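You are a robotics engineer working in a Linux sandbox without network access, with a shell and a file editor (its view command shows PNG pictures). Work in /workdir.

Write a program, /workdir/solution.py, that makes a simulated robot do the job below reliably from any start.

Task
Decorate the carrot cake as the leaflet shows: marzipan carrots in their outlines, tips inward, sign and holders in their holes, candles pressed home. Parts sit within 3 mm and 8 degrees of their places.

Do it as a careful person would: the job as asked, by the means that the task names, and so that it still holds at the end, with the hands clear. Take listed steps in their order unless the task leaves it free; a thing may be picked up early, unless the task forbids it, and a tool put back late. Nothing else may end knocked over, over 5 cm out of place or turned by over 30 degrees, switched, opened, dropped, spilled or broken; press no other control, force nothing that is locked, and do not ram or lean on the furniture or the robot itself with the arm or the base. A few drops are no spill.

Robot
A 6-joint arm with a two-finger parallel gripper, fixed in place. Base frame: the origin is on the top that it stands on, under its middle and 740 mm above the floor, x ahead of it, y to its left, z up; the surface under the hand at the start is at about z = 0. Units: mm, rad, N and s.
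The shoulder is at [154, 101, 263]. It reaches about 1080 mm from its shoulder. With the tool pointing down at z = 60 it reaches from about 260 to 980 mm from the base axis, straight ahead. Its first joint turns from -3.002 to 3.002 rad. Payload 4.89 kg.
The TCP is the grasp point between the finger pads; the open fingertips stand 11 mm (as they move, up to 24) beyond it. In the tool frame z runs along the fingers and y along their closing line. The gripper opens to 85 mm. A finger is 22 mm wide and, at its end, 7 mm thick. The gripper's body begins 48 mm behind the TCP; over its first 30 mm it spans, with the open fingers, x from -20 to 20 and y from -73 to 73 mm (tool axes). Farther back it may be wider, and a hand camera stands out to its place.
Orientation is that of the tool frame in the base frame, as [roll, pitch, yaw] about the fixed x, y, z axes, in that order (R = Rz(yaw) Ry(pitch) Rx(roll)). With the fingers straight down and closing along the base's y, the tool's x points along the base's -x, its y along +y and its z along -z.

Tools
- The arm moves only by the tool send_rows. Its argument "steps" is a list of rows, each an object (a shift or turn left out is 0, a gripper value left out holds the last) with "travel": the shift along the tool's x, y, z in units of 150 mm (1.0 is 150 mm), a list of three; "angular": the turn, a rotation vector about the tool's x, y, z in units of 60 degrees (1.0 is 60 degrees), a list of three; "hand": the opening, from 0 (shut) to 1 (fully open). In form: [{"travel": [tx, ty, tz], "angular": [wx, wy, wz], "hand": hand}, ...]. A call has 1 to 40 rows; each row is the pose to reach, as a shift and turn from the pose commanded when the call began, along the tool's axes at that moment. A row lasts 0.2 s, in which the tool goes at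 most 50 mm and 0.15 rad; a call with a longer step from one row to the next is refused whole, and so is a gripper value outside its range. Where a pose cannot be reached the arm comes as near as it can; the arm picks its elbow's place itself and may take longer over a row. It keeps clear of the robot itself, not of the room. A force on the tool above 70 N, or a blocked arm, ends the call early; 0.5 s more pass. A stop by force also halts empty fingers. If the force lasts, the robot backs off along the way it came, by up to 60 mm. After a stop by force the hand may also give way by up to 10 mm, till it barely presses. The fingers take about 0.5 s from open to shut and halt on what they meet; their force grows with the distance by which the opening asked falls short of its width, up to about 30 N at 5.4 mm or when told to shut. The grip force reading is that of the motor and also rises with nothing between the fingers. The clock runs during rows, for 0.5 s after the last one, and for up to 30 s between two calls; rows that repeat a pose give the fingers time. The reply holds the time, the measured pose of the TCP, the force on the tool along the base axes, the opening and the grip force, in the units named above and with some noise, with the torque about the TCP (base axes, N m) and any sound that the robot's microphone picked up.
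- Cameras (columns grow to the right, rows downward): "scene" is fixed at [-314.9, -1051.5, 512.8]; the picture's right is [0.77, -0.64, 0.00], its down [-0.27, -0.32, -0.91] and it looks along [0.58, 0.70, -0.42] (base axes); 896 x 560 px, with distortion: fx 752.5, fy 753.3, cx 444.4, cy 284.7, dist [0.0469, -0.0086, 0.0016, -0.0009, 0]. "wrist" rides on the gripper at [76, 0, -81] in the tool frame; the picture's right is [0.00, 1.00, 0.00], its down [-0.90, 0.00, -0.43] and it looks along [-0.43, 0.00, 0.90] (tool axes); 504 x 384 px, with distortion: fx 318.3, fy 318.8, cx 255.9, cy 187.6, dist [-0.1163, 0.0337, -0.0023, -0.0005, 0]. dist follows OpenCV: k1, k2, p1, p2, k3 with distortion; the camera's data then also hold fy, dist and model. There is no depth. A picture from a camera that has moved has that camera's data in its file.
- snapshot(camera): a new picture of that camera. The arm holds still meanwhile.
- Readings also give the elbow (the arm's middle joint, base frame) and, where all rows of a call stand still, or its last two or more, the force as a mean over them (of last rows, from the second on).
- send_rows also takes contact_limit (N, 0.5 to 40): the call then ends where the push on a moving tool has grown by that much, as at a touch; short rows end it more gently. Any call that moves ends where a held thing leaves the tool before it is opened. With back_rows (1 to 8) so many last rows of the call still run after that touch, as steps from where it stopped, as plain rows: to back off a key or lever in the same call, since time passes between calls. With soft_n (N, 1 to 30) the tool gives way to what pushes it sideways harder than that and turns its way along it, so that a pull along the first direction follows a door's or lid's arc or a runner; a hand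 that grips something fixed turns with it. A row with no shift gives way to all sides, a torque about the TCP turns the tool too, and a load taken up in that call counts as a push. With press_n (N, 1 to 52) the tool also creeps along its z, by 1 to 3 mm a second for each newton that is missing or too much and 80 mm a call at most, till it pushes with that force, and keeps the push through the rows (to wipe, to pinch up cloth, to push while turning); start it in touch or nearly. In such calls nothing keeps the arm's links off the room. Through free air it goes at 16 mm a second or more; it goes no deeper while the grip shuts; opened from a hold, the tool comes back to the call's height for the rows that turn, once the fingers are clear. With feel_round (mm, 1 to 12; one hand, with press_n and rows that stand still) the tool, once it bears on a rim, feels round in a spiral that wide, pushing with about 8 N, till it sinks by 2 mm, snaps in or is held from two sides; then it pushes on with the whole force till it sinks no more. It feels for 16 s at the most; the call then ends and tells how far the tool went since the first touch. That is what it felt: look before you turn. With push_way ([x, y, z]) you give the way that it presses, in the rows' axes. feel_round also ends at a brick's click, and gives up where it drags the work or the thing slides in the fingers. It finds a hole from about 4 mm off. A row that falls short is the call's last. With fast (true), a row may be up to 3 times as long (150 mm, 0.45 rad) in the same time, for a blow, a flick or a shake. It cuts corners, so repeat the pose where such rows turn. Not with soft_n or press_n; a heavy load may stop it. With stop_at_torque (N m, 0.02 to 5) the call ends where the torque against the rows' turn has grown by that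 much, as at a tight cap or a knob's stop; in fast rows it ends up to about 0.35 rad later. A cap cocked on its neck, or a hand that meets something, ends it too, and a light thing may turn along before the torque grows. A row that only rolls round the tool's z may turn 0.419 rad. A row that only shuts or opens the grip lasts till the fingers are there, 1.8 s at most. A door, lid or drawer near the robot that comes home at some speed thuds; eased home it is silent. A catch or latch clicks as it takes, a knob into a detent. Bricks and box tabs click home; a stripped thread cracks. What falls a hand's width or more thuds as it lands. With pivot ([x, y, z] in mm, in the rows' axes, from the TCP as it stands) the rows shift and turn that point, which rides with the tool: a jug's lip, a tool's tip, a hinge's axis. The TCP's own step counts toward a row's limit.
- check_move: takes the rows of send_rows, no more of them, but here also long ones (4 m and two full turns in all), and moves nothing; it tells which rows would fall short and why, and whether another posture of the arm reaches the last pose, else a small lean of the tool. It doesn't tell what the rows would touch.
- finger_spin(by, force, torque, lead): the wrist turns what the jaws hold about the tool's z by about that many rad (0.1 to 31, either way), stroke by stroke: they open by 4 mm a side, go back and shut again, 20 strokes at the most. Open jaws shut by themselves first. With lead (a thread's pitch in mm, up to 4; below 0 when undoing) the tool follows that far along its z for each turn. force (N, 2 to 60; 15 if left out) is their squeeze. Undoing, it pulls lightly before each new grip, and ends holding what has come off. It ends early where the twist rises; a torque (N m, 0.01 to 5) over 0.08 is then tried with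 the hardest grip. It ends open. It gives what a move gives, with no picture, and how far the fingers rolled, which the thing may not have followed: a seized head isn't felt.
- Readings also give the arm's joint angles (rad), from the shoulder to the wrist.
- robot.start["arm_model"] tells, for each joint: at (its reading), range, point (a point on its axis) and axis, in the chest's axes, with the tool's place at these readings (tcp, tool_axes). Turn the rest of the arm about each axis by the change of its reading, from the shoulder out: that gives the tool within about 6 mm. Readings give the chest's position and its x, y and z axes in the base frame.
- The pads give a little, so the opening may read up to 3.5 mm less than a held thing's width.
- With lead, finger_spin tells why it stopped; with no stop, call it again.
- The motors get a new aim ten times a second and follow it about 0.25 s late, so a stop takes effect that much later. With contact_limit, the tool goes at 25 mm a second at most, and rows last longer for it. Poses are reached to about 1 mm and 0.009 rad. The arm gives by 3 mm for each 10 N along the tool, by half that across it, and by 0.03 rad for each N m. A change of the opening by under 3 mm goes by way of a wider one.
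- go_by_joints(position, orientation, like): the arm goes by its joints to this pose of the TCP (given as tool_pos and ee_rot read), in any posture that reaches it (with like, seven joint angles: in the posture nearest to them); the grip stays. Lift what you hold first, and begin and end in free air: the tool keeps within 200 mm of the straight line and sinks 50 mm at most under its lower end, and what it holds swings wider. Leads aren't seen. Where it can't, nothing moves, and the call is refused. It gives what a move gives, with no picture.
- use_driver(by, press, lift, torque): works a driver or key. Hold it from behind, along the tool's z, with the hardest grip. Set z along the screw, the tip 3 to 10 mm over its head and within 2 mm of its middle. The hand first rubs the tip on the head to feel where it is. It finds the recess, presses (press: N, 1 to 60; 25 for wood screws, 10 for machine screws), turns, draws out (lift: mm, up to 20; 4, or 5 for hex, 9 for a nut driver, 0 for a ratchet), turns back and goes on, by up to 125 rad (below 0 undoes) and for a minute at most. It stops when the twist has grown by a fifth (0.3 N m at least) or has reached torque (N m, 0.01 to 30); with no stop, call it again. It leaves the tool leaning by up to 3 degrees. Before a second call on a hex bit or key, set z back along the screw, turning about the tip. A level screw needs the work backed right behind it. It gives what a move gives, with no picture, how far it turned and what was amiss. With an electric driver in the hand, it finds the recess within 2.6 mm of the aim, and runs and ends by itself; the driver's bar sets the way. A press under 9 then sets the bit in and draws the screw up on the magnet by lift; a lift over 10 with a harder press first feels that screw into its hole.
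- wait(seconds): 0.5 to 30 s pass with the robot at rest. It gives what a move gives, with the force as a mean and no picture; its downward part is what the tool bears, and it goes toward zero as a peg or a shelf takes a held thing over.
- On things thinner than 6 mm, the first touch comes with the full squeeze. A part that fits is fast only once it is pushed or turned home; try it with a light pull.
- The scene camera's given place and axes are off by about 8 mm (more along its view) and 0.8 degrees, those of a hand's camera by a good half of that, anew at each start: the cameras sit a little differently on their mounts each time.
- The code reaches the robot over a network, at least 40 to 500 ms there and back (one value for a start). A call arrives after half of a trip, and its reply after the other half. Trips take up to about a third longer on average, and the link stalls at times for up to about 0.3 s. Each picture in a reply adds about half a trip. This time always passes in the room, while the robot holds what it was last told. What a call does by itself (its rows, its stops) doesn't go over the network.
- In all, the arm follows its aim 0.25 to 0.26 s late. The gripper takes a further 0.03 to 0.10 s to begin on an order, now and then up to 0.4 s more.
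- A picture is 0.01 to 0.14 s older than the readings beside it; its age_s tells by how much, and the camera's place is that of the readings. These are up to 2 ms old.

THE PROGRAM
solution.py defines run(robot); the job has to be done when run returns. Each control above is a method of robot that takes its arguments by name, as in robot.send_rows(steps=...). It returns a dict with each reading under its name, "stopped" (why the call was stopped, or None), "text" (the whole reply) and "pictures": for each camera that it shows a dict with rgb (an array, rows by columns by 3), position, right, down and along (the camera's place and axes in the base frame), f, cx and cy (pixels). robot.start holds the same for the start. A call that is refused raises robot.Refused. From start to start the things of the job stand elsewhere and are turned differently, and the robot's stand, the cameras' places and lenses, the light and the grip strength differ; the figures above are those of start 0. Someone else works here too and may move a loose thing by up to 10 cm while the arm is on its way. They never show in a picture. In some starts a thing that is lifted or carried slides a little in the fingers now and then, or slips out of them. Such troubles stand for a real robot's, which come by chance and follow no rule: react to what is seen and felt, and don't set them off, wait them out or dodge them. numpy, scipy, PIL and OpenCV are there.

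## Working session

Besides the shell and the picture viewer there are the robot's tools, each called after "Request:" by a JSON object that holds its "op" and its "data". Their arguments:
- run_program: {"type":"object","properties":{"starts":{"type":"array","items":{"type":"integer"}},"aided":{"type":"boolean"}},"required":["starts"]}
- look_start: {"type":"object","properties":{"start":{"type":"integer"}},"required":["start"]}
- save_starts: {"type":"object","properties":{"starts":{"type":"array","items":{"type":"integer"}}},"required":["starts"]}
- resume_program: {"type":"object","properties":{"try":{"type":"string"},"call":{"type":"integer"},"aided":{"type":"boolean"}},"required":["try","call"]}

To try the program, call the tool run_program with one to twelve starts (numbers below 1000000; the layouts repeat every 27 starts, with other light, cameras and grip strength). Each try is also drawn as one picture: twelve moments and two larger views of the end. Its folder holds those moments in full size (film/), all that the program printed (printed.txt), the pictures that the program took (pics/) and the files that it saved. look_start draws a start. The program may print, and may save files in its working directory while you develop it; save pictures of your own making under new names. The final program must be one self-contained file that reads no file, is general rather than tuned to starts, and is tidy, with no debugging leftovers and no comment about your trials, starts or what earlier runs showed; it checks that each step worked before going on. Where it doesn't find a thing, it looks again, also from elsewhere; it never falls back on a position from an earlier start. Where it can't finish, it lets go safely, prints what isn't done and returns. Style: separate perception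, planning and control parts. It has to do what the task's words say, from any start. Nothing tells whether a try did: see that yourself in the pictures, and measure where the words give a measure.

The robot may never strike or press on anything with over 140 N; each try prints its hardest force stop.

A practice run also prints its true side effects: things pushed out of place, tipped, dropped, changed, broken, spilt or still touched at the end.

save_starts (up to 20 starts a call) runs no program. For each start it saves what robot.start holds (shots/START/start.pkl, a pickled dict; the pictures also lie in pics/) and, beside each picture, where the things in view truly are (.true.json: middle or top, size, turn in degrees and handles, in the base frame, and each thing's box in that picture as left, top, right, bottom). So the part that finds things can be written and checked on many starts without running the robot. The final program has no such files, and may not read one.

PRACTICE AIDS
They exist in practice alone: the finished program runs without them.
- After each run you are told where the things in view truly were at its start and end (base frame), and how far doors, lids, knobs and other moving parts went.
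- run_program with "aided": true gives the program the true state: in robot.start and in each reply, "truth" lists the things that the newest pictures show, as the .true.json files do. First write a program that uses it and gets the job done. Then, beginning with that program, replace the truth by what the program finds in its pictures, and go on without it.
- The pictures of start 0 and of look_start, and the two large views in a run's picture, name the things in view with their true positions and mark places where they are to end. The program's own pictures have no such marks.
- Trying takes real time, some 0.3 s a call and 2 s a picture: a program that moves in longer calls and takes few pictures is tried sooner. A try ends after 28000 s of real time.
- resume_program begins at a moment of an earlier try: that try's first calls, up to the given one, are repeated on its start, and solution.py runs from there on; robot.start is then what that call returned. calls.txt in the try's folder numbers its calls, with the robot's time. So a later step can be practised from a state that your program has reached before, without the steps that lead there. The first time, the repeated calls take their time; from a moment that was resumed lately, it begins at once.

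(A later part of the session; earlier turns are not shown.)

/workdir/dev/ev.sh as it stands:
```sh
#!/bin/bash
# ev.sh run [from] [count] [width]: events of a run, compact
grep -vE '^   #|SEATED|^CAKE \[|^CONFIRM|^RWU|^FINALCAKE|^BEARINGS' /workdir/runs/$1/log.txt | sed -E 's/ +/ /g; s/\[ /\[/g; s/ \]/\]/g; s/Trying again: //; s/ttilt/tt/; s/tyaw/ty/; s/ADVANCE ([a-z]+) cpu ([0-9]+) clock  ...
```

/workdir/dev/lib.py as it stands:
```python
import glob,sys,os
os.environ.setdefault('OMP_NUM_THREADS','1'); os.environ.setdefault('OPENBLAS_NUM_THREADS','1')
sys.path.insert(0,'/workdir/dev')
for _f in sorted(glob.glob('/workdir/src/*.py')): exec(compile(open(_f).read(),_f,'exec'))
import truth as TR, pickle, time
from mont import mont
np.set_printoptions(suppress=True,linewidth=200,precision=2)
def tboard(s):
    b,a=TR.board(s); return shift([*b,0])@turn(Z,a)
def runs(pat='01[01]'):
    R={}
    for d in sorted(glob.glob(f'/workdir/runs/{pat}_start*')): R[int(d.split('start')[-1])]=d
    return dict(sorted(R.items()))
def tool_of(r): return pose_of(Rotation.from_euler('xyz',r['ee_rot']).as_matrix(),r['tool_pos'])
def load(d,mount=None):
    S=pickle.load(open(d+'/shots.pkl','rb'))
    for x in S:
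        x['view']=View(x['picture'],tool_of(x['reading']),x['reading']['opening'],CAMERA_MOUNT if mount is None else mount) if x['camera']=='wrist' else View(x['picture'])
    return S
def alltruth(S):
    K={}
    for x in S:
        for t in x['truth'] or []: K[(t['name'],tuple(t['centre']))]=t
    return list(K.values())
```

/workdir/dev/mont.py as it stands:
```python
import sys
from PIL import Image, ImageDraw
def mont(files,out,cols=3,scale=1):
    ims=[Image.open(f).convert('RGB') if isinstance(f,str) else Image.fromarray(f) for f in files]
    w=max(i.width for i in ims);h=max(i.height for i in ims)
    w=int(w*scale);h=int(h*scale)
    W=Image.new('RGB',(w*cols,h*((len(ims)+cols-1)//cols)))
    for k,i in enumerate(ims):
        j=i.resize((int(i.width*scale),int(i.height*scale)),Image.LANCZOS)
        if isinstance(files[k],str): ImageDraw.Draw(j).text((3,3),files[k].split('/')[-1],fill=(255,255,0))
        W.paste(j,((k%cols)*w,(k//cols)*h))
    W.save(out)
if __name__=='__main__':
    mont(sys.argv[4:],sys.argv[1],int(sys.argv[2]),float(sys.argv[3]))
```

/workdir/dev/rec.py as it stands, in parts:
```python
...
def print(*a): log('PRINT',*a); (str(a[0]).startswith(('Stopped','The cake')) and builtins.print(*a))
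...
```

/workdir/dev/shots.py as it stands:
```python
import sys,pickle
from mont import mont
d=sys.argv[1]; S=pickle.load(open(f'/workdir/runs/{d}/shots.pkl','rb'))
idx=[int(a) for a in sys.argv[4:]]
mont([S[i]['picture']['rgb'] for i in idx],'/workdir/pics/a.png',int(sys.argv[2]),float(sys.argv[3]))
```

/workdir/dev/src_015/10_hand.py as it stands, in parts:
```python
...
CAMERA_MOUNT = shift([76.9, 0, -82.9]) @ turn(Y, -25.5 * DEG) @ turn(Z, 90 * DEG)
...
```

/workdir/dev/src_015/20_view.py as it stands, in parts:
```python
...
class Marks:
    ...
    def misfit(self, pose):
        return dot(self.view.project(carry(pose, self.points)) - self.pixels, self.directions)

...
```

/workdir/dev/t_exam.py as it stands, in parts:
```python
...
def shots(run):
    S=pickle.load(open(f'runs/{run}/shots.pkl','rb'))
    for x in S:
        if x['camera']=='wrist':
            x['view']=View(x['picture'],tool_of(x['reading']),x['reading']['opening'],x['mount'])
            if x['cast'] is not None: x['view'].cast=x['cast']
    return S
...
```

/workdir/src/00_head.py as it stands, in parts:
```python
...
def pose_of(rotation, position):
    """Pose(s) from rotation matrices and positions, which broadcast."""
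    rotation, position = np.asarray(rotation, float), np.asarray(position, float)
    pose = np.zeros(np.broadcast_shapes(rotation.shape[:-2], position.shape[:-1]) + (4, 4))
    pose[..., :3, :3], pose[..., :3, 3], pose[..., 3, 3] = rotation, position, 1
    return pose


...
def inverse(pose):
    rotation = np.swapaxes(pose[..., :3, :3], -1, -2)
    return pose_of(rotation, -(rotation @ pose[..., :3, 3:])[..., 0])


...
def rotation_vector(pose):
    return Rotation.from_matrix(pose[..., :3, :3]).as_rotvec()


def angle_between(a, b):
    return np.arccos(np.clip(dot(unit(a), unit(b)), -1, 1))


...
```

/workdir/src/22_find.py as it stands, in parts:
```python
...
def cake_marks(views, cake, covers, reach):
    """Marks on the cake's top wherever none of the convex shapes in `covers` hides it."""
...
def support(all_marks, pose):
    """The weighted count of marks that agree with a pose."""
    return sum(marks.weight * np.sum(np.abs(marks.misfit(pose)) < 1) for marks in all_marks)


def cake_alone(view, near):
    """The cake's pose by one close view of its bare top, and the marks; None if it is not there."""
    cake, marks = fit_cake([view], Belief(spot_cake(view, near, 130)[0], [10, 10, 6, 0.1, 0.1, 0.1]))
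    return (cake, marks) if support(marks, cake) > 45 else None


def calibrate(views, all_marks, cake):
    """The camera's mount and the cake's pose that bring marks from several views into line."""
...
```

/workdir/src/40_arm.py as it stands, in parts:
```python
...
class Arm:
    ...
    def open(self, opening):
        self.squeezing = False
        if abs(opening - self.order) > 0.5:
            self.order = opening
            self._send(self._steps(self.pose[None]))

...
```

```bash
cd /workdir; head -c 3500 runs/033_start49/log.txt | cut -c1-220; echo; cat dev/rec.py | head -120
```

```text
   #2 t=7.2 rows 8  [446.6, -154.1, 300.8] [-180.    0.  160.] F [1.0, 0.4, 0.0] o 85.1 0.0  
   #3 snap 0 wrist _find_board
   #5 t=12.4 rows 5  [524.3, -125.0, 184.3] [-180.   -0.  160.] F [0.8, -0.5, -0.3] o 85.1 0.1  
   #6 snap 1 wrist _calibrate
   #8 t=18.3 rows 14  [486.0, -105.3, 158.5] [180.  20.  80.] F [-1.0, -0.3, 0.2] o 85.1 0.1  
   #9 snap 2 wrist _calibrate
   #11 t=23.9 rows 13  [541.4, -112.6, 218.0] [180.  20.  -0.] F [0.3, -0.2, 0.2] o 85.1 0.0  
   #12 snap 3 wrist _calibrate
   #14 t=30.4 rows 17  [509.8, -121.0, 180.7] [-176.  -12.  110.] F [-0.9, -0.7, 0.0] o 85.1 0.0  
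   #15 t=34.6 rows 17  [482.7, -120.1, 160.0] [ 172.   16. -141.] F [-0.3, -0.8, -0.4] o 85.1 0.0  
   #16 t=36.1 rows 4  [477.8, -120.0, 158.0] [-180.   21. -120.] F [0.5, -0.3, 0.5] o 85.1 0.0  
   #17 snap 4 wrist _calibrate
   #19 t=41.3 rows 10  [502.6, -145.9, 195.7] [180.  20. -60.] F [-0.1, 0.8, -0.7] o 85.1 0.1  
   #20 snap 5 wrist _calibrate
BEARINGS mount [ -3.4   4.6 -12.4] [-0.   0.1  0.6] cake [ 482.5 -111.7   82.4] [-0.1 -0.  44. ] board [ 480.4 -109. ] [([482.0, -112.0, 46.0], -45.0), ([482.0, -112.0, 16.0], -45.0)]
   #22 t=74.4 rows 9  [301.4, 16.2, 235.7] [-180.    0. -100.] F [0.9, 0.7, 0.8] o 85.1 0.1  
   #23 snap 6 wrist search
   #25 t=84.5 rows 12  [569.5, -272.5, 235.2] [180.  -0. -80.] F [0.2, -0.3, -0.2] o 85.1 0.0  
   #26 snap 7 wrist search
   #28 t=92.1 rows 17  [378.6, -159.4, 214.7] [ 180.  -20. -180.] F [1.3, 0.5, 0.7] o 85.1 0.0  
   #29 snap 8 wrist search
   #31 t=98.3 rows 6  [574.0, -179.5, 235.8] [ 180.    0. -180.] F [-0.9, -0.7, -0.6] o 85.1 0.1  
   #32 snap 9 wrist search
   #34 t=107.3 rows 7  [393.3, -48.4, 219.0] [ 180.    0. -180.] F [0.0, 0.7, -0.4] o 85.1 0.0  
   #35 snap 10 wrist search
   #37 t=115.0 rows 7  [455.9, -210.3, 222.6] [ 180.   -0. -140.] F [0.3, -0.8, 0.4] o 85.1 0.0  
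   #38 snap 11 wrist search
   #40 t=123.9 rows 11  [538.3, -384.3, 214.8] [-180.  -20.  -80.] F [-0.5, 0.4, -0.8] o 85.1 0.1  
   #41 snap 12 wrist search
FIND 
   #43 t=128.9 rows 11  [308.3, -176.4, 90.3] [ 180.    0. -100.] F [-0.3, 1.3, 0.1] o 85.1 0.1  
   #44 snap 13 wrist examine
   #46 t=133.7 rows 16  [350.6, -150.6, 84.0] [-180.   -0.  160.] F [0.2, -0.5, -1.1] o 85.1 0.1  
   #47 snap 14 wrist examine
   #49 t=140.3 rows 19  [318.7, -187.7, 134.0] [-178.   18.   47.] F [0.0, 0.2, -0.5] o 85.1 0.0  
   #50 t=141.9 rows 4  [317.0, -190.7, 76.5] [-180.   20.   40.] F [0.2, -0.1, -0.2] o 85.1 0.1  
   #51 snap 15 wrist examine
   #53 t=144.9 rows 7  [305.8, -240.1, 77.7] [180.  20.  -0.] F [-0.3, 0.0, 0.9] o 85.1 0.0  
   #54 snap 16 wrist examine
RWU 4  flat 0.61 rolled 0.67 roll 180 err [ 0.1 -0.2 -1.8] ttilt 0 tyaw 141.0
EXAMINE carrot [ 311.3 -192.1    6.2] tilt 169  yaw 140 err [ 0.1 -0.2 -1.8] ttilt 0 tyaw 141.0
ADVANCE carrot cpu 82 clock 144.9
   #55 t=148.6 rows 1  [305.8, -240.1, 77.6] [180.  20.  -0.] F [-0.4, -0.1, 0.5] o 0.2 25.0  ['mean force: [0.04, -0.05, 0.01]']
   #57 t=152.0 rows 11  [312.3, -181.1, 111.4] [-180.    0.   61.] F [-0.2, -0.1, -0.2] o 0.2 24.8  
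   #58 t=153.1 rows 2  [312.2, -182.4, 111.3] [180.  -0.  61.] F [0.0, 0.3, 0.3] o 0.2 25.4  
   #59 t=156.5 rows 13 {'contact_limit': 4.0} [313.5, -181.1, 53.7] [180.  -0.  61.] F [0.0, 0.5, 0.2] o 0.2 24.5  
   #60 t=157.6 rows 2  [312.3, -181.0, 52.6] [180.  -0.  61.] F [-0.9, -0.2, 0.2] o 0.2 24.8  
   #61 t=159.8 rows 7 {'contact_limit': 4.0} [312.0, -181.4, 40.9] [180.  -0.  61.] F [1.1, -0.5, -1.1] o 0.2 24.9  
   #62 t=162.0 

import pickle,time,traceback,builtins
np.set_printoptions(suppress=True,linewidth=200,precision=1)
_f=open('log.txt','w')
def log(*a): _f.write(' '.join(map(str,a))+'\n'); _f.flush()
def print(*a): log('PRINT',*a); (str(a[0]).startswith(('Stopped','The cake')) and builtins.print(*a))
STOP_AT=None; MAX_REAL=6000; MAX_SHOTS=360; MAX_CPU=900
class Abort(Exception): pass
class Rec:
    """records calls"""
    def __init__(s,r): s.r=r; s.start=r.start; s.Refused=r.Refused; s.last=r.start; s.shots=[]; s.tag=''; s.truth=r.start.get('truth'); s.n=0; s.t0=time.time(); s.job=None
    def guard(s):
        if time.time()-s.t0>MAX_REAL or len(s.shots)>MAX_SHOTS or time.process_time()>MAX_CPU: raise Abort('too long')
    def _note(s,name,L,extra=''):
        s.guard()
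        s.last=L; s.n+=1
        more=[l for l in L['text'].split('\n') if l.split(':')[0] not in('clock','tool_pos','ee_rot','force','ft_torque','opening','grasp_force','joint angles','elbow','chest position','chest axes',"joints allow a turn about the tool's z of")]
        log(f"   #{s.n} t={L['clock']}",name,extra,L['tool_pos'],np.degrees(L['ee_rot']).round(),'F',L['force'],'o',L['opening'],L['grasp_force'],('STOP '+str(L['stopped'])) if L['stopped'] else '',more or '')
        return L
    def send_rows(s,steps,**k): return s._note('rows',s.r.send_rows(steps=steps,**k),f'{len(steps)} {k or ""}')
    def go_by_joints(s,**k):
        try: r=s._note('joints',s.r.go_by_joints(**k),str(np.degrees(k['like'])))
        except s.Refused as e: log('JOINTS REFUSED',e,np.degrees(k['like'])); raise
        log('JOINTS',np.degrees(r['joint angles'])); return r
    def wait(s,**k): return s._note('wait',s.r.wait(**k))
    def check_move(s,**k):
        r=s.r.check_move(**k); s.n+=1
        if 'fall short' in r['text']: log(f'   #{s.n} check REFUSED',r['text'][:200])
        return r
    def snapshot(s,camera):
        s.guard()
        r=s.r.snapshot(camera=camera); s.truth=r.get('truth'); s.n+=1; w=s.job.world; pk=lambda p:p and (p.kind.name,p.pose.copy(),p.seat,p.sure)
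        tag=[f.name for f in traceback.extract_stack() if f.name in('_find_board','_find_cake','_calibrate','search','examine','confirm','track_cake','inspect','seat','set_down','pinch')]
        s.shots.append(dict(tag='/'.join(tag),n=s.n,camera=camera,picture=r['pictures'][camera],truth=s.truth,reading={k:v for k,v in s.last.items() if k not in('pictures','truth')},
            board=w.board,cake=w.cake,parts=[pk(p) for p in w.parts],held=pk(w.held),mount=s.job.scout.mount,cast=s.job.scout.cast))
        log(f'   #{s.n} snap',len(s.shots)-1,camera,s.shots[-1]['tag']); return r
    def save(s): pickle.dump(s.shots,open('shots.pkl','wb')); log('real',round(time.time()-s.t0),'cpu',round(time.process_time()),'shots',len(s.shots),'clock',s.last['clock'])
NAMES={'carrot':('marzipan carrot',[-5,0,0]),'holder':('candle holder',[0,0,-9.5]),'sign':('birthday sign',[0,0,-20]),'candle':('birthday candle',[0,0,0])}
def vs_truth(kind,pose):
    if not R.truth: return ''
    name,mid=NAMES[kind.name]; c=carry(pose,mid); T=[t for t in R.truth if t['name']==name]
    if not T: return 'truth none'
    t=min(T,key=lambda t:gap(t['centre'],c)); return f"err {c-t['centre']} ttilt {t['tilt']} tyaw {t['yaw']}"
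def desc(kind,pose):
    ax=pose[:3,2 if kind.round else 0]
    return f"{kind.name} {pose[:3,3]} tilt {np.degrees(angle_between(pose[:3,2],Z)):.0f} {('textup' if pose[2,0]<-0.5 else 'textdown' if pose[2,0]>0.5 else '') if kind is SIGN else ''} yaw {np.degrees(np.arctan2(ax[1],ax[0])):.0f} {vs_truth(kind,pose)}"
def delta(a,b): E=inverse(a)@b; return f"{E[:3,3]} {np.degrees(rotation_vector(E))}"
def lean(T): return '%d%s'%(np.degrees(angle_between(T[:3,2],-Z)),'^' if T[2,0]>0.1 else 'v' if T[2,0]<-0.1 else '')
def wrap(cls,name,after=None,before=None):
    f=getattr(cls,name)
    def g(self,*a,**k):
        if before: before(self,*a,**k)
        r=f(self,*a,**k)
        if after: after(self,r,*a,**k)
        return r
    setattr(cls,name,g)
def _bear(s,r,*a):
    log('BEARINGS mount',delta(CAMERA_MOUNT,s.mount),'cake',s.world.cake[:3,3],np.degrees(rotation_vector(s.world.cake)),'board',s.world.board[:2,3],[t for t in R.truth or [] if 'cake' in t['name']][:1] and [(t['centre'],t['yaw']) for t in R.truth if 'cake' in t['name']])
wrap(Scout,'get_bearings',_bear)
wrap(Scout,'examine',lambda s,r,p:log('EXAMINE',desc(p.kind,p.pose) if r else f'{p.kind.name} {p.position} GONE'))
wrap(Scout,'confirm',lambda s,r,p,v:log('CONFIRM',desc(p.kind,p.pose)))
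wrap(Scout,'cake_stayed',lambda s,r,v:r or log('CAKE NOT CONFIRMED'))
wrap(World,'move_cake',before=lambda s,p:log('CAKE',delta(s.cake,p)))
def _take(s,r,part,pick,views):
    g=pick.grip; c=carry(pick.held,g.frame[:3,3]); sk=np.degrees(np.linalg.norm(rotation_vector(pick.grasp@pick.held)))
    if r: log('TOOK',part.kind.name,'grip',part.kind.grips.index(g),f'o{pick.opening:.0f}>{s.arm.opening:.1f}',lean(s.arm.pose),f'pad({c[0]:.0f},{fingertip(g.width)-c[2]:.0f})',f'skew{sk:.0f}'*int(sk>1),'bench'*int(pick.put.seat<0))
    else: log('NOWAY')
wrap(Hands,'pinch',after=_take)
wrap(Hands,'shove',after=lambda s,r,part,sh:log('SHOVE',r,sh.way,lean(sh.start)))
wrap(Hands,'_hover',lambda s,r,g:log('HOVER',r.seat,'d%.0f'%r.drop,lean(s.arm.pose),'pt%.0f'%np.degrees(angle_between(r.pose[:3,2],Z))))
wrap(Hands,'_lower',lambda s,r,put,probe:log('LOWERED',r,probe if np.any(probe) else '',s.arm.heard))
def _inp(s,r,part,pose,score,views): log('  SEATED' if r else 'DOUBT',part.kind.name,part.seat,'%.2f'%score,delta(s.world.cake@part.kind.seats[part.seat],nearest_spin(part.kind,pose,s.world.cake)),vs_truth(part.kind,pose))
wrap(Scout,'_in_place',_inp)
wrap(Hands,'press',before=lambda s,seat:log('PRESS',seat))
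def _adv(s,part,views):
    kind=part.kind
    log('ADVANCE',kind.name,'cpu',round(time.process_time()),'clock',R.last['clock'])
    if kind.name==STOP_AT: raise Abort('stop at')
wrap(Job,'_advance',before=_adv)
wrap(Scout,'find',before=lambda s,k,latest=False:log('FIND','!'*latest))
_run=run; _init=Job.__init__
def _ji(s,r): R.job=s; _init(s,r)
Job.__init__=_ji
def run(robot):
    global R
    R=Rec(robot)
    try: _run(R)
    except Abort as a: log('ABORT',a); builtins.print('ABORT',a)
    except Exception: log(traceback.format_exc()); builtins.print('CRASHED')
    if R.job.world.cake is not None: log('FINALCAKE',R.job.world.cake.round(4).tolist())
    R.save()
```

```bash
cd /workdir; for f in runs/0[23]*/log.txt; do echo -n "$(dirname $f | cut -d/ -f2) "; grep -m1 BEARINGS $f | cut -c10-150; done | tail -75
```

```text
020_start27 mount [3.1 1.2 2. ] [-0.  -0.2  0. ] cake [ 212.2 -469.9   78.7] [ 0.1 -0.  -0.3] board [ 212.3 -470.5] [([212.0, -470.0, 46.0], -90.0), ([21
020_start30 mount [-2.4  1.9 -4.2] [ 0.1  0.2 -0.7] cake [ 533.8 -142.    79.5] [-0.   0.  47.3] board [ 517.9 -147.1] [([534.0, -142.0, 46.0], -43.0), (
020_start31 mount [  0.4  -3.5 -11. ] [-0.1 -0.4 -0.3] cake [ 516.9 -171.9   78.8] [ 0.  -0.  49.5] board [ 518.8 -148.1] [([517.0, -172.0, 46.0], -41.0)
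020_start34 025_start34 mount [ 1.2 -1.4  9.2] [ 0.  -0.  -0.3] cake [ 517.5 -147.1   78. ] [ 0.  -0.  45.1] board [ 518.8 -146.6] [([518.0, -147.0, 46.0], -45.0), (
025_start41 mount [ 2.8 -2.3 -1.8] [ 0.2  0.5 -0. ] cake [ 312.1 -419.9   79.1] [-0.  -0.  -0.1] board [ 312.5 -420.2] [([312.0, -420.0, 46.0], -90.0), (
025_start43 mount [ 0.7  6.7 -3. ] [0.2 0.1 0.2] cake [ 212.3 -469.8   79.5] [ 0. -0.  0.] board [ 212.5 -470. ] [([212.0, -470.0, 46.0], -90.0), ([212.0
025_start47 025_start53 mount [-3.2  0.8  1.1] [-0.3  0.2  0.1] cake [ 262.3 -469.9   78.8] [-0.1  0.  -0.1] board [ 262.7 -470.5] [([262.0, -470.0, 46.0], -90.0), (
025_start62 mount [ 1.  -2.2  1.8] [-0.3  0.3  0.2] cake [ 485.  -190.9   79.3] [   0.    -0.1 -172.9] board [ 480.3 -312.6] [([485.0, -191.0, 46.0], 97.
028_start101 028_start128 029_start2 mount [ 1.3  0.6 -0.6] [0.4 0.2 0.6] cake [ 266.  -412.    78.3] [ -0.    0.  101.7] board [ 312.8 -421. ] [([266.0, -412.0, 46.0], 12.0), ([
029_start20 mount [-0.8 -1.   1. ] [-0.4 -0.2 -0.2] cake [ 262.  -470.    78.9] [-0.1 -0.1 -0.1] board [ 262.4 -471.1] [([262.0, -470.0, 46.0], -90.0), (
029_start62 mount [ 1.1 -3.   2.9] [-0.3  0.3  0.2] cake [ 484.8 -191.    78. ] [  -0.1    0.  -172.9] board [ 479.4 -312.8] [([485.0, -191.0, 46.0], 97.
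029_start7 mount [ 0.8 -1.3 -6.8] [-0.2  0.2  0.1] cake [ 517.5 -147.2   78.6] [ 0.  -0.  45.2] board [ 518.  -147.7] [([518.0, -147.0, 46.0], -45.0), (
030_start20 mount [-1.  -1.3  1.3] [-0.5 -0.1 -0.3] cake [ 261.9 -470.1   78.7] [-0.  0.  0.] board [ 261.4 -471.2] [([262.0, -470.0, 46.0], -90.0), ([26
030_start62 mount [ 1.2 -2.9  2.7] [-0.3  0.2  0.3] cake [ 484.8 -190.9   78.3] [  -0.1    0.1 -173. ] board [ 479.3 -312.8] [([485.0, -191.0, 46.0], 97.
030_start7 mount [ 1.5 -1.6 -6.5] [-0.3  0.   0.3] cake [ 517.5 -147.    78.3] [-0.  -0.1 44.9] board [ 518.2 -147.5] [([518.0, -147.0, 46.0], -45.0), (
030_start8 mount [ 0.6 -1.2  2.2] [ 0.2 -0.   0.1] cake [ 484.8 -191.    77.3] [  -0.2   -0.  -173.3] board [ 478.3 -312.7] [([485.0, -191.0, 46.0], 97.
031_start10 mount [ 3.7 -1.8  5. ] [0.3 0.2 0. ] cake [ 136.2 -344.1   76.5] [   9.2   -0.6 -171.6] board [ 313.  -370.1] [([140.0, -344.0, 44.0], 98.0),
031_start2 mount [ 1.2  1.  -0.6] [0.5 0.3 0.3] cake [ 266.  -412.    78.5] [ -0.1  -0.  102. ] board [ 312.8 -420.6] [([266.0, -412.0, 46.0], 12.0), ([
031_start20 mount [-1.1 -1.3  1.1] [-0.5 -0.1 -0.2] cake [ 262.1 -469.9   78.9] [ 0. -0.  0.] board [ 262.  -470.4] [([262.0, -470.0, 46.0], -90.0), ([26
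031_start21 mount [-3.6  1.8  8.8] [-0.   0.7  0.1] cake [ 428.6 -251.9   79.3] [ -0.   -0.  -49.1] board [ 482.7 -181.7] [([429.0, -252.0, 46.0], -139.0
032_start1 mount [ 2.9 -2.8 -5.8] [-0.1  0.2  0.2] cake [ 262.3 -469.9   78.9] [-0.   0.  -0.2] board [ 262.3 -471.2] [([262.0, -470.0, 46.0], -90.0), (
032_start11 mount [-2.1 -3.1  2.4] [-0.2 -0.1 -0.1] cake [ 446.9 -217.8   78.5] [-0. -0. 45.] board [ 447.6 -218.2] [([447.0, -218.0, 46.0], -45.0), ([44
032_start12 mount [-2.3  1.1 -0.9] [-0.5  0.3  0. ] cake [ 529.8 -134.5   76. ] [ -5.   -4.2 -79.7] board [ 478.6 -312.9] [([530.0, -138.0, 44.0], -170.0
032_start3 mount [-2.4  5.3  5.8] [ 0.2 -0.5  0.4] cake [ 533.9 -142.2   78.8] [-0.1  0.  46.9] board [ 517.9 -147.7] [([534.0, -142.0, 46.0], -43.0), (
032_start4 mount [ 0.5 -2.9 -7.2] [-0.5  0.3  0.3] cake [ 517.1 -171.8   79.5] [-0. -0. 49.] board [ 517.7 -146.6] [([517.0, -172.0, 46.0], -41.0), ([51
032_start41 mount [ 3.2 -2.2 -1.6] [0.3 0.4 0. ] cake [ 312.1 -419.9   79. ] [ 0.  -0.  -0.2] board [ 312.7 -420.5] [([312.0, -420.0, 46.0], -90.0), ([31
032_start47 mount [ 0.2  3.  -4.2] [-0.1  0.3 -0.3] cake [ 262.3 -469.8   79. ] [-0.  -0.   0.1] board [ 262.4 -470.3] [([262.0, -470.0, 46.0], -90.0), (
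032_start6 mount [-1.   1.9 -8.7] [-0.2 -0.3  0.6] cake [ 262.  -470.    78.7] [-0.   0.  -0.1] board [ 262.7 -470.6] [([262.0, -470.0, 46.0], -90.0), (
033_start1 mount [ 2.4 -3.1 -5.7] [-0.1  0.3  0.1] cake [ 262.2 -469.9   78.6] [-0.1  0.1 -0.1] board [ 262.  -471.1] [([262.0, -470.0, 46.0], -90.0), (
033_start101 mount [-3.7 -3.  -5.6] [-0.1 -0.2 -0.1] cake [ 262.2 -469.8   78.5] [0.1 0.  0.1] board [ 262.9 -470.5] [([262.0, -470.0, 46.0], -90.0), ([26
033_start42 mount [-0.6  6.5 -9.6] [-0.1 -0.3  0.2] cake [ 482.2 -182.4   79. ] [ 0.   0.1 45. ] board [ 482.9 -182.5] [([482.0, -182.0, 46.0], -45.0), (
033_start44 mount [-6.  -0.5 -0.3] [ 0.4 -0.2  0.7] cake [ 207.1 -404.8   77.6] [  0.    0.1 -84. ] board [ 312.4 -421.4] [([207.0, -405.0, 46.0], -174.0
033_start45 mount [ 1.1  0.6 -5. ] [-0.1  0.4 -0.1] cake [ 311.9 -420.1   78.8] [-0.1  0.   0.1] board [ 312.6 -420.6] [([312.0, -420.0, 46.0], -90.0), (
033_start48 mount [ 0.4 -5.3  0.4] [-0.3  0.3  0.2] cake [ 428.5 -251.8   78.9] [  0.   -0.1 -49.1] board [ 482.4 -181.9] [([429.0, -252.0, 46.0], -139.0
033_start49 mount [ -3.4   4.6 -12.4] [-0.   0.1  0.6] cake [ 482.5 -111.7   82.4] [-0.1 -0.  44. ] board [ 480.4 -109. ] [([482.0, -112.0, 46.0], -45.0)
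033_start50 mount [-4.8  0.2 -1.1] [ 0.1  0.4 -0.6] cake [ 282.3 -478.    78.9] [  0.    0.  -79.6] board [ 313.1 -470. ] [([282.0, -478.0, 46.0], -170.0
033_start51 mount [-4.8  0.2 -7.5] [-0.2 -0.1  0.1] cake [ 480.1 -312.    78.8] [  0.    0.  -89.7] board [ 479.9 -312.6] [([480.0, -312.0, 46.0], -180.0
033_start52 mount [ 4.8 -1.   7. ] [ 0.1  0.3 -0. ] cake [ 308.2 -439.    79. ] [  0.   -0.  -16.8] board [ 312.3 -420.1] [([308.0, -439.0, 46.0], -107.0
```

```bash
cd /workdir; ./py dev/shots.py 033_start49 3 1 0 1 2 3 4 5; cat dev/t_exam.py | head -40
```

```text
from lib import *
KK={k.name:k for k in LEAFLET_ORDER}; NAMES={'carrot':('marzipan carrot',[-5,0,0]),'holder':('candle holder',[0,0,-9.5])}
def shots(run):
    S=pickle.load(open(f'runs/{run}/shots.pkl','rb'))
    for x in S:
        if x['camera']=='wrist':
            x['view']=View(x['picture'],tool_of(x['reading']),x['reading']['opening'],x['mount'])
            if x['cast'] is not None: x['view'].cast=x['cast']
    return S
def world_of(x): return World(x['board'],x['cake'],[Part(KK[n],p,s,u) for n,p,s,u in x['parts']])
if __name__=='__main__':
  for run in sys.argv[1:]:
    S=shots(run); seen=set(); i=0; out=[]
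    while i<len(S)-1:
        a,b=S[i],S[i+1]
        if not(a['tag'].endswith('examine') and b['tag'].endswith('examine')): i+=1; continue
        i+=2; V=[a['view'],b['view']]; w=world_of(b)
        for kn,(tn,mid) in NAMES.items():
          for t in b['truth']:
            c=np.array(t['centre']); key=(tuple(c),t['tilt'])
            if t['name']!=tn or key in seen or c[2]>40 or max(abs(gap(v.eye,c)-190) for v in V)>14 or max(np.abs(v.project(c)-v.centre).max() for v in V)>110: continue
            seen.add(key); K=KK[kn]; F=spot_parts(V,K,w,c,40)
            if not F: out.append(f"{kn[0]} t{t['tilt']} NONE"); continue
            p,sc=min(F,key=lambda f:gap(carry(f[0],mid),c)); e=carry(p,mid)-c; tilt=np.degrees(angle_between(p[:3,2],Z))
            if abs(e).max()>1 or abs(tilt-t['tilt'])>4 or t['tilt'] not in(0,1,90,92,180): out.append(f"{kn[0]} t{t['tilt']}>{tilt:.0f} {sc:.2f} ({e[0]:.1f},{e[1]:.1f},{e[2]:.1f})")
    print(run,len(seen),' | '.join(out),flush=True)
```

View /workdir/pics/a.png

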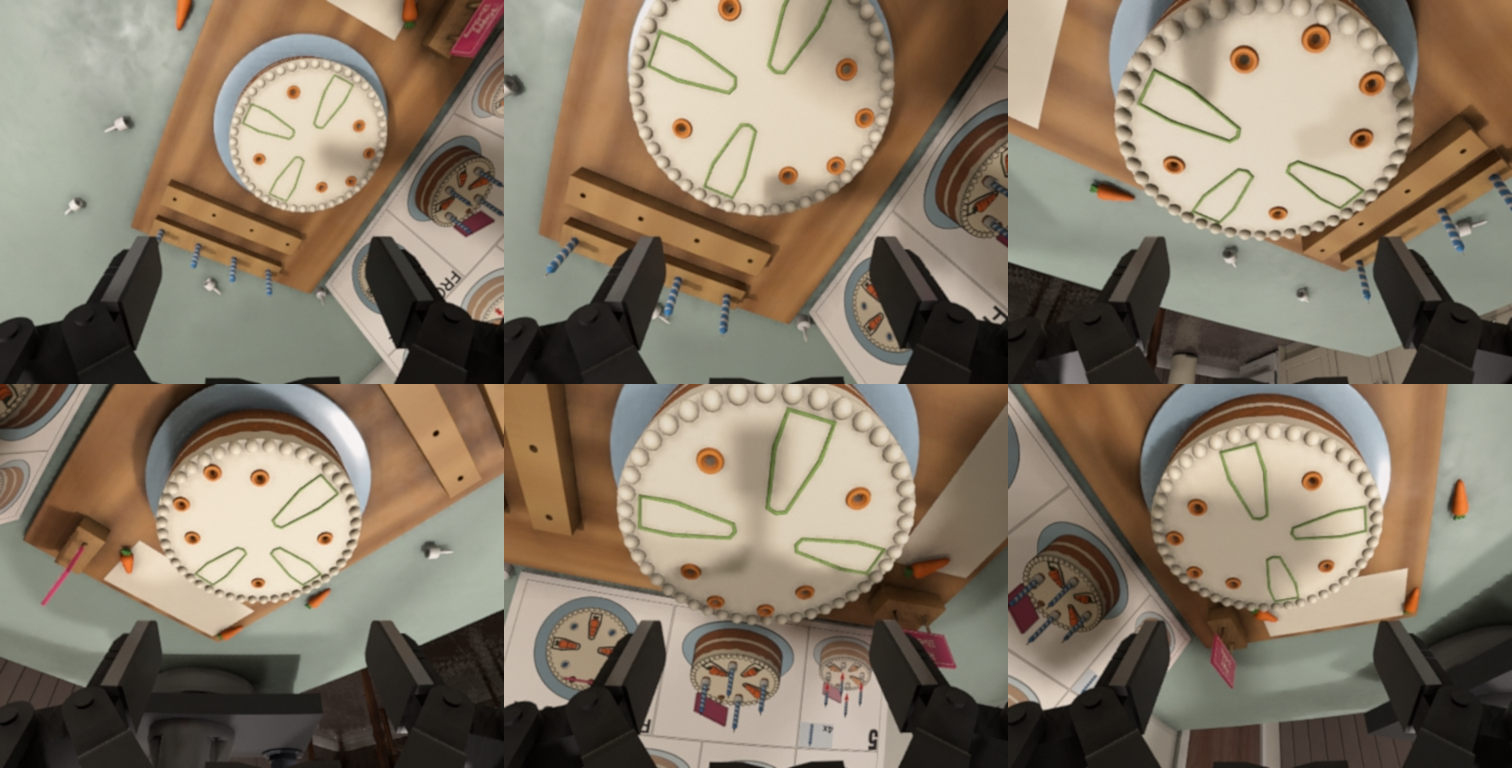

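```bash
cd /workdir; cat src/32_plan_path.py | sed -n 95,156p; cat > dev/t_cal2.py <<'E'
from t_exam import *
import glob
def cal_views(run):
    S=shots(run); V=[x for x in S if '_calibrate' in x['tag'] and '_find_cake' not in x['tag']]
    return V
if __name__=='__main__':
  for run in sys.argv[1:]:
    X_=cal_views(run); views=[x['view'] for x in X_]; marks=[]; 
    for x in X_:
        v=x['view']; p=x['picture']; g=pose_of(np.stack([p[n] for n in('right','down','along')],1),p['position'])
        E=inverse(v.tool@CAMERA_MOUNT)@g
        f=cake_alone(v,x['cake'][:3,3]); marks+=f[1]; cake=f[0]
        print(run,'given',E[:3,3].round(2),np.degrees(rotation_vector(E)).round(2),'age',p.get('age_s'),'tilt',round(np.degrees(angle_between(v.tool[:3,2],-Z))),'alone',cake[:3,3].round(1),support(f[1],cake))
    _,cake=calibrate(views,marks,cake); marks=cake_marks(views,cake,(),3); mount,cake=calibrate(views,marks,cake)
    print(cake[:3,3],(inverse(CAMERA_MOUNT)@mount)[:3,3],[round(float(np.sqrt(np.mean(m.misfit(cake)**2))),2) for m in marks])
E
./py dev/t_cal2.py 033_start49 033_start44 033_start48
```

```text
        raised = np.array([[self._raised(end, hand, solids, height) for end in ends] for height in heights])
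        tops = self.kinematics.poses(raised)
        top_room = np.maximum(self.slack(tops, hand, solids), -20)
        for attempt in range(100):
            level, spread = attempt % len(heights), 0.6 * np.sqrt(attempt // len(heights) / 25)
            a, b = raised[level]
            vias = [(a + b) / 2 + spread * self.random.normal(size=6) * [0.8, 0.5, 0.5, 1, 1, 0.5]] if spread else []
            poses = self._rows([a, *vias, b], fineness=2)
            from_ends = np.linalg.norm(poses[:, None, :3, 3] - tops[level, :, :3, 3], axis=-1)
            need = (top_room[level] + (0.1 if attempt < 50 else 0.03) * from_ends).min(axis=1)
            if np.all(hand.lowest(poses) > low) and np.all(
                    self.slack(poses, hand, solids) > np.minimum(need, self.TRAVEL_MARGIN) - 1):
                return self._rows([first, a, *vias, b, last])
        return None

    def is_roomy(self, q, hand):
        """Whether joint angles are of the posture that is planned for, and leave room to set out."""
        pose = self.kinematics.poses(q[None])
        return np.allclose(self.kinematics.joints(pose)[0], q) and self.slack(pose, hand, self.world.solids())[0] > 5

    def way_home(self, q):
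        """Joint angles on a way from any posture to HOME. An arm that leans back first swings clear of its post."""
        waypoints = [q, *[np.r_[0, q[1:]]] * int(q[1] < -45 * DEG), self.HOME]
        return np.concatenate([np.linspace(a, b, int(np.abs(b - a).max() / (40 * DEG)) + 2)[1:]
                               for a, b in zip(waypoints, waypoints[1:])])

    def escapes(self, start, hand):
        """Short shifts of the tool that give it more room or bring it over the things, best first."""
        ways = 35 * unit(grid(*[(-1, 0, 1)] * 3))
        poses = shift(ways[:, None] * np.linspace(0, 1, 6)[:, None]) @ start
        room = np.maximum(self.slack(poses, hand, self.world.solids(), self.TRAVEL_MARGIN), -20)
        ease = room + 0.2 * np.minimum(hand.lowest(poses), CLUTTER_HEIGHT + 15)
        gains = np.where(room.min(axis=1) > np.minimum(room[:, 0], 5) - 1, ease[:, -1] - ease[:, 0], 0)
        return ways[np.argsort(-gains)[:np.sum(gains > 0.5)]]

    def viewpoints(self, start, target, distance, hand, mount, earlier=(), lean=15 * DEG, height=45.0, roll=0.0):
        """Tool poses from which the hand's camera sees a point, best first.

        They look from about `lean` off the vertical and keep the hand above `height`. They look from
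        another side than the earlier views did, with the camera turned by at least `roll` from those.
        """
        tilts = [np.eye(4)] + [turn(axis, angle * DEG) for axis in (X, Y) for angle in (-40, -20, 20, 40)]
        spins = turn(Z, np.arange(18) * 20 * DEG)
        tools = (spins[:, None] @ TOOL_DOWN @ np.array(tilts)).reshape(-1, 4, 4)
        aims = unit([[0, -0.1, 1], [-0.28, -0.15, 1], [0.28, -0.15, 1], [0, -0.28, 1]])
        cameras = np.repeat(tools @ mount, len(aims), axis=0)
        rays = (cameras[:, :3, :3] @ np.tile(aims, (len(tools), 1))[..., None])[..., 0]
        cameras[:, :3, 3] = target - distance * rays
        poses = cameras @ inverse(mount)
        q, reached = self.kinematics.joints(poses)
        cost = self.effort(self.kinematics.joints(start)[0], q) + 3 * np.abs(angle_between(rays, -Z) - lean)
        cost += angle_between(poses[:, :3, 2], -Z) + 0.2 * (np.arange(len(poses)) % len(aims) > 0)
        for view in earlier:
            cost += 14 * np.maximum(38 * DEG - angle_between(rays, target - view.eye), 0)
            cost += 6 * np.maximum(roll - np.linalg.norm(rotation_vector(inverse(view.camera) @ cameras), axis=1), 0)
        under = [part for part in self.world.parts if part.seat is not None or gap(part.position, target) < 15]
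        usable = reached & (hand.lowest(poses) > height)
        usable[usable] = self.world.in_sight(cameras[usable, :3, 3], target + 8 * Z, under, skip=25, margin=6)
        order, solids = np.flatnonzero(usable)[np.argsort(cost[usable])], self.world.solids()
        for batch in np.array_split(order, len(order) // 40 + 1):
            if len(batch):
                yield from poses[batch][self.slack(poses[batch], hand, solids) > self.TRAVEL_MARGIN]
033_start49 given [-1.06  0.33  0.44] [-0.1   0.01  0.05] age 0.05 tilt 0 alone [ 484.5 -109.8   68.8] 88.0
033_start49 given [-0.66  0.97  1.12] [ 0.02 -0.04 -0.05] age 0.034 tilt 20 alone [ 484.4 -117.7   70.5] 102.0
033_start49 given [0.47 0.75 0.34] [-0.03 -0.01 -0.05] age 0.04 tilt 20 alone [ 476.9 -114.5   70.1] 102.0
033_start49 given [ 0.17 -0.65 -0.83] [ 0.05 -0.    0.06] age 0.054 tilt 21 alone [ 482.6 -105.3   70.6] 102.0
033_start49 given [ 1.21 -0.68 -0.52] [ 0.02 -0.    0.05] age 0.047 tilt 20 alone [ 477.2 -108.    70.5] 102.0
[ 482.47 -111.66   82.39] [ -3.41   4.56 -12.42] [0.24, 0.19, 0.16, 0.23, 0.42, 0.18, 0.3, 0.25, 0.21, 0.37]
033_start44 given [-1.72  0.22  0.09] [ 0.01  0.14 -0.01] age 0.03 tilt 0 alone [ 209.1 -399.    76.9] 92.0
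033_start44 given [-0.55 -1.29 -1.3 ] [-0.13 -0.04 -0.05] age 0.029 tilt 20 alone [ 201.1 -402.3   78.6] 96.0
033_start44 given [-0.17  1.18  1.36] [0.11 0.05 0.06] age 0.033 tilt 20 alone [ 213.8 -405.5   78.6] 102.0
033_start44 given [1.76 0.45 0.32] [ 0.15 -0.06 -0.1 ] age 0.042 tilt 20 alone [ 208.  -411.2   78.4] 102.0
033_start44 given [ 1.09 -0.91 -0.91] [-0.02 -0.01 -0.12] age 0.042 tilt 20 alone [ 202.  -408.8   78.6] 102.0
[ 207.09 -404.78   77.58] [-6.02 -0.53 -0.26] [0.41, 0.19, 0.33, 0.39, 0.14, 0.1, 0.23, 0.1, 0.25, 0.12]
033_start48 given [-0.79  1.    0.7 ] [0.08 0.04 0.01] age 0.05 tilt 0 alone [ 432.3 -253.6   80.8] 89.0
033_start48 given [-1.39 -0.57 -0.72] [0.09 0.01 0.05] age 0.039 tilt 20 alone [ 430.4 -249.1   82.4] 102.0
033_start48 given [-0.06 -1.57 -0.46] [-0.03  0.11 -0.01] age 0.032 tilt 40 alone [ 427.5 -247.1   79.3] 102.0
033_start48 given [1.01 0.72 1.17] [ 0.02 -0.04 -0.16] age 0.026 tilt 20 alone [ 427.7 -254.7   82.5] 102.0
033_start48 given [ 1.31 -0.28 -1.19] [-0.04  0.   -0.02] age 0.029 tilt 40 alone [ 424.9 -253.1   81.6] 102.0
[ 428.53 -251.78   78.87] [ 0.38 -5.27  0.36] [0.32, 0.22, 0.15, 0.22, 0.2, 0.17, 0.28, 0.16, 0.12, 0.18]
```

```bash
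cd /workdir; ./py - <<'E'
import glob,json,collections
c=collections.Counter()
for f in glob.glob('shots/*/**/*scene*.true.json',recursive=True):
    T=json.load(open(f)); T=T if isinstance(T,list) else T.get('things',T)
    for t in T:
        if 'cake' in t['name'] or 'board' in t['name']: c[(t['name'],t.get('centre',t.get('top'))[2],t.get('tilt'))]+=1
print(c)
E
dev/ev.sh 033_start45 1 70 130 | cut -c1-150; cat dev/t_41.py
```

```text
Counter({('carrot cake', 46.0, 0): 100, ('cake board', 16.0, 0): 74, ('carrot cake', 44.0, 6): 8})

FIND  | EX carrot [440. -228.6 16.5] tilt 0 yaw 92 err [0.2 -0.6 -0.5] tt 0 ty 92.0 | c122
PRINT a move ended early: stopped in row 4: the held thing left the tool; the commanded pose is now the measured one.
FIND  | EX carrot [170.2 -276.9 16.5] tilt 0 yaw 174 err [0.2 -0.5 -0.5] tt 1 ty 173.0 | c133 | TOOK carrot grip 0 o32>15.7 14^ pa
FIND  | EX carrot [139. -227.1 6.2] tilt 169 yaw 112 err [-0.2 -0.7 0.2] tt 164 ty 113.0 | c145 | SHOVE True [-64.7 -26.8 0.] 45^
FIND  | EX carrot [74.4 -253.9 6.2] GONE | EX carrot [100.9 -252.1 6.5] tilt 116 yaw -175 err [0.8 0.3 0.5] tt 115 ty -175.0 | c15
FIND  | EX carrot [93.2 -314.4 6.5] tilt 116 yaw -150 err [0.5 0.1 0.5] tt 115 ty -150.0 | c167 | SHOVE False [-6.2 17.3 -0.] 19 |
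FIND  | EX carrot [77.9 -666.5 6.5] tilt 118 yaw -157 err [0.4 0.4 0.5] tt 115 ty -157.0 | c176 | SHOVE True [9.7 -14.6 0.] 0
FIND  | EX carrot [432.2 -222.6 16.8] tilt 0 yaw 93 err [0.4 -0.6 -0.2] tt 0 ty 93.0 | c182
PRINT the hand cannot get at a carrot.
FIND  | EX carrot [432.2 -222.4 16.8] tilt 0 yaw 93 err [0.5 -0.4 -0.2] tt 0 ty 93.0 | c190
PRINT the hand cannot get at a carrot.
FIND  | EX carrot [89. -681.3 6.5] tilt 0 yaw -147 err [0.2 0.4 -0.5] tt 0 ty -147.0 | c197 | TOOK carrot grip 0 o32>15.3 0 pad(0,
FIND  | EX carrot [432.2 -222.6 16.8] tilt 0 yaw 93 err [0.4 -0.6 -0.2] tt 0 ty 93.0 | c210
PRINT the hand cannot get at a carrot.
FIND  | EX carrot [432. -222.7 16.9] tilt 0 yaw 93 err [0.2 -0.6 -0.1] tt 0 ty 93.0 | c218
PRINT the hand cannot get at a carrot.
FIND  | EX carrot [432.3 -222.8 16.6] tilt 0 yaw 93 err [0.6 -0.7 -0.4] tt 0 ty 93.0 | c226
PRINT the hand cannot get at a carrot.
FIND  | EX carrot [432. -222.5 17.] tilt 0 yaw 93 err [0.3 -0.5 -0.] tt 0 ty 93.0 | c234
PRINT the hand cannot get at a carrot.
FIND  | EX carrot [432.2 -222.6 16.8] tilt 0 yaw 93 err [0.4 -0.6 -0.2] tt 0 ty 93.0 | c242
PRINT the hand cannot get at a carrot.
FIND  | EX carrot [432. -222.5 16.8] tilt 0 yaw 93 err [0.3 -0.5 -0.2] tt 0 ty 93.0 | c250
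PRINT the hand cannot get at a carrot.
FIND  | EX carrot [432.2 -222.6 16.7] tilt 0 yaw 93 err [0.5 -0.5 -0.3] tt 0 ty 93.0 | c260
PRINT the hand cannot get at a carrot.
FIND  | EX carrot [432.2 -222.5 17.] tilt 0 yaw 93 err [0.4 -0.4 -0.] tt 0 ty 93.0 | c269
PRINT the hand cannot get at a carrot.
FIND  | EX carrot [432.1 -222.5 16.9] tilt 0 yaw 93 err [0.3 -0.5 -0.1] tt 0 ty 93.0 | c277
PRINT the hand cannot get at a carrot.
FIND  | EX carrot [432.2 -222.6 16.7] tilt 0 yaw 93 err [0.4 -0.6 -0.3] tt 0 ty 93.0 | c286
PRINT the hand cannot get at a carrot.
FIND  | EX carrot [432.1 -222.6 16.9] tilt 0 yaw 93 err [0.3 -0.5 -0.1] tt 0 ty 93.0 | c295
PRINT the hand cannot get at a carrot.
FIND  | EX carrot [432.1 -222.5 16.8] tilt 0 yaw 93 err [0.3 -0.5 -0.2] tt 0 ty 93.0 | c304
PRINT the hand cannot get at a carrot.
FIND  | EX carrot [432.1 -222.7 16.9] tilt 0 yaw 93 err [0.4 -0.7 -0.1] tt 0 ty 93.0 | c312
PRINT the hand cannot get at a carrot.
FIND  | EX carrot [432.1 -222.5 17.] tilt 0 yaw 93 err [0.4 -0.5 -0.] tt 0 ty 93.0 | c320
PRINT the hand cannot get at a carrot.
FIND  | EX carrot [432.1 -222.5 17.1] tilt 0 yaw 93 err [0.3 -0.5 0.1] tt 0 ty 93.0 | c327
PRINT the hand cannot get at a carrot.
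FIND  | EX carrot [432.3 -222.5 16.7] tilt 0 yaw 93 err [0.6 -0.5 -0.3] tt 0 ty 93.0 | c335
PRINT the hand cannot get at a carrot.
FIND  | EX carrot [432.1 -222.5 16.8] tilt 0 yaw 93 err [0.3 -0.5 -0.2] tt 0 ty 93.0 | c342
PRINT the hand cannot get at a carrot.
FIND  | EX carrot [432.1 -222.5 16.9] tilt 0 yaw 93 err [0.3 -0.5 -0.1] tt 0 ty 93.0 | c351
PRINT the hand cannot get at a carrot.
FIND  | EX carrot [432.1 -222.5 17.] tilt 0 yaw 93 err [0.3 -0.5 -0.] tt 0 ty 93.0 | c358
PRINT the hand cannot get at a carrot.
FIND  | EX carrot [432.1 -222.6 16.9] tilt 0 yaw 93 err [0.3 -0.6 -0.1] tt 0 ty 93.0 | c366
PRINT the hand cannot get at a carrot.
FIND  | EX carrot [432.1 -222.5 16.9] tilt 0 yaw 93 err [0.4 -0.5 -0.1] tt 0 ty 93.0 | c374
PRINT the hand cannot get at a carrot.
FIND  | EX carrot [432.2 -222.5 16.9] tilt 0 yaw 93 err [0.5 -0.5 -0.1] tt 0 ty 93.0 | c382
PRINT the hand cannot get at a carrot.
FIND  | EX carrot [432.1 -222.7 16.9] tilt 0 yaw 93 err [0.4 -0.6 -0.1] tt 0 ty 93.0 | c389
PRINT the hand cannot get at a carrot.
FIND  | EX carrot [432.1 -222.6 17.] tilt 0 yaw 93 err [0.4 -0.6 0.] tt 0 ty 93.0 | c397
PRINT the hand cannot get at a carrot.
FIND  | EX carrot [432. -222.4 16.9] tilt 0 yaw 93 err [0.3 -0.4 -0.1] tt 0 ty 93.0 | c406
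PRINT the hand cannot get at a carrot.
FIND  | EX carrot [431.9 -222.7 17.2] tilt 0 yaw 93 err [0.2 -0.7 0.2] tt 0 ty 93.0 | c413
PRINT the hand cannot get at a carrot.
FIND  | EX carrot [432.2 -222.6 16.8] tilt 0 yaw 93 err [0.4 -0.6 -0.2] tt 0 ty 93.0 | c421
PRINT the hand cannot get at a carrot.
FIND  | EX carrot [432.2 -222.5 16.8] tilt 0 yaw 93 err [0.4 -0.5 -0.2] tt 0 ty 93.0 | c429
PRINT the hand cannot get at a carrot.
FIND  | EX carrot [432.2 -222.6 16.9] tilt 0 yaw 93 err [0.4 -0.6 -0.1] tt 0 ty 93.0 | c436

from t_exam import *
def lean(T): return '%d'%np.degrees(angle_between(T[:3,2],-Z))
def first(g):
    t=time.process_time(); p=next(iter(g),None); return p,time.process_time()-t
def show(part,pick):
    g=pick.grip; c=carry(pick.held,g.frame[:3,3]); sk=np.degrees(np.linalg.norm(rotation_vector(pick.grasp@pick.held)))
    return f"g{part.kind.grips.index(g)} o{pick.opening:.0f} l{lean(part.pose@pick.grasp)}>{lean(pick.put.pose@inverse(pick.held))} pad({c[0]:.0f},{fingertip(g.width)-c[2]:.0f}) sk{sk:.0f} d{pick.put.drop:.0f} aw{part.kind.awkward(pick.put.pose[2,:3]):.1f}"
if __name__=='__main__':
  S=shots('025_start41'); st=pickle.load(open('shots/14/start.pkl','rb'))
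  for i in (90,101,110,119,128):
    w=world_of(S[i]); G=Grasps(Places(Paths(Kinematics(st),w)))
    part=w.near(HOLDER,np.array([278,-599,18]),20)[0]; print(i,carry(inverse(w.board),part.position),w.board[:2,3])
    for h in (FIRM,WEAK):
        p,t=first(G.for_benches(part,h)); print('  ',h,p and show(part,p),round(t,1))
    print('  shoves',len(G.shoves(part)))
```

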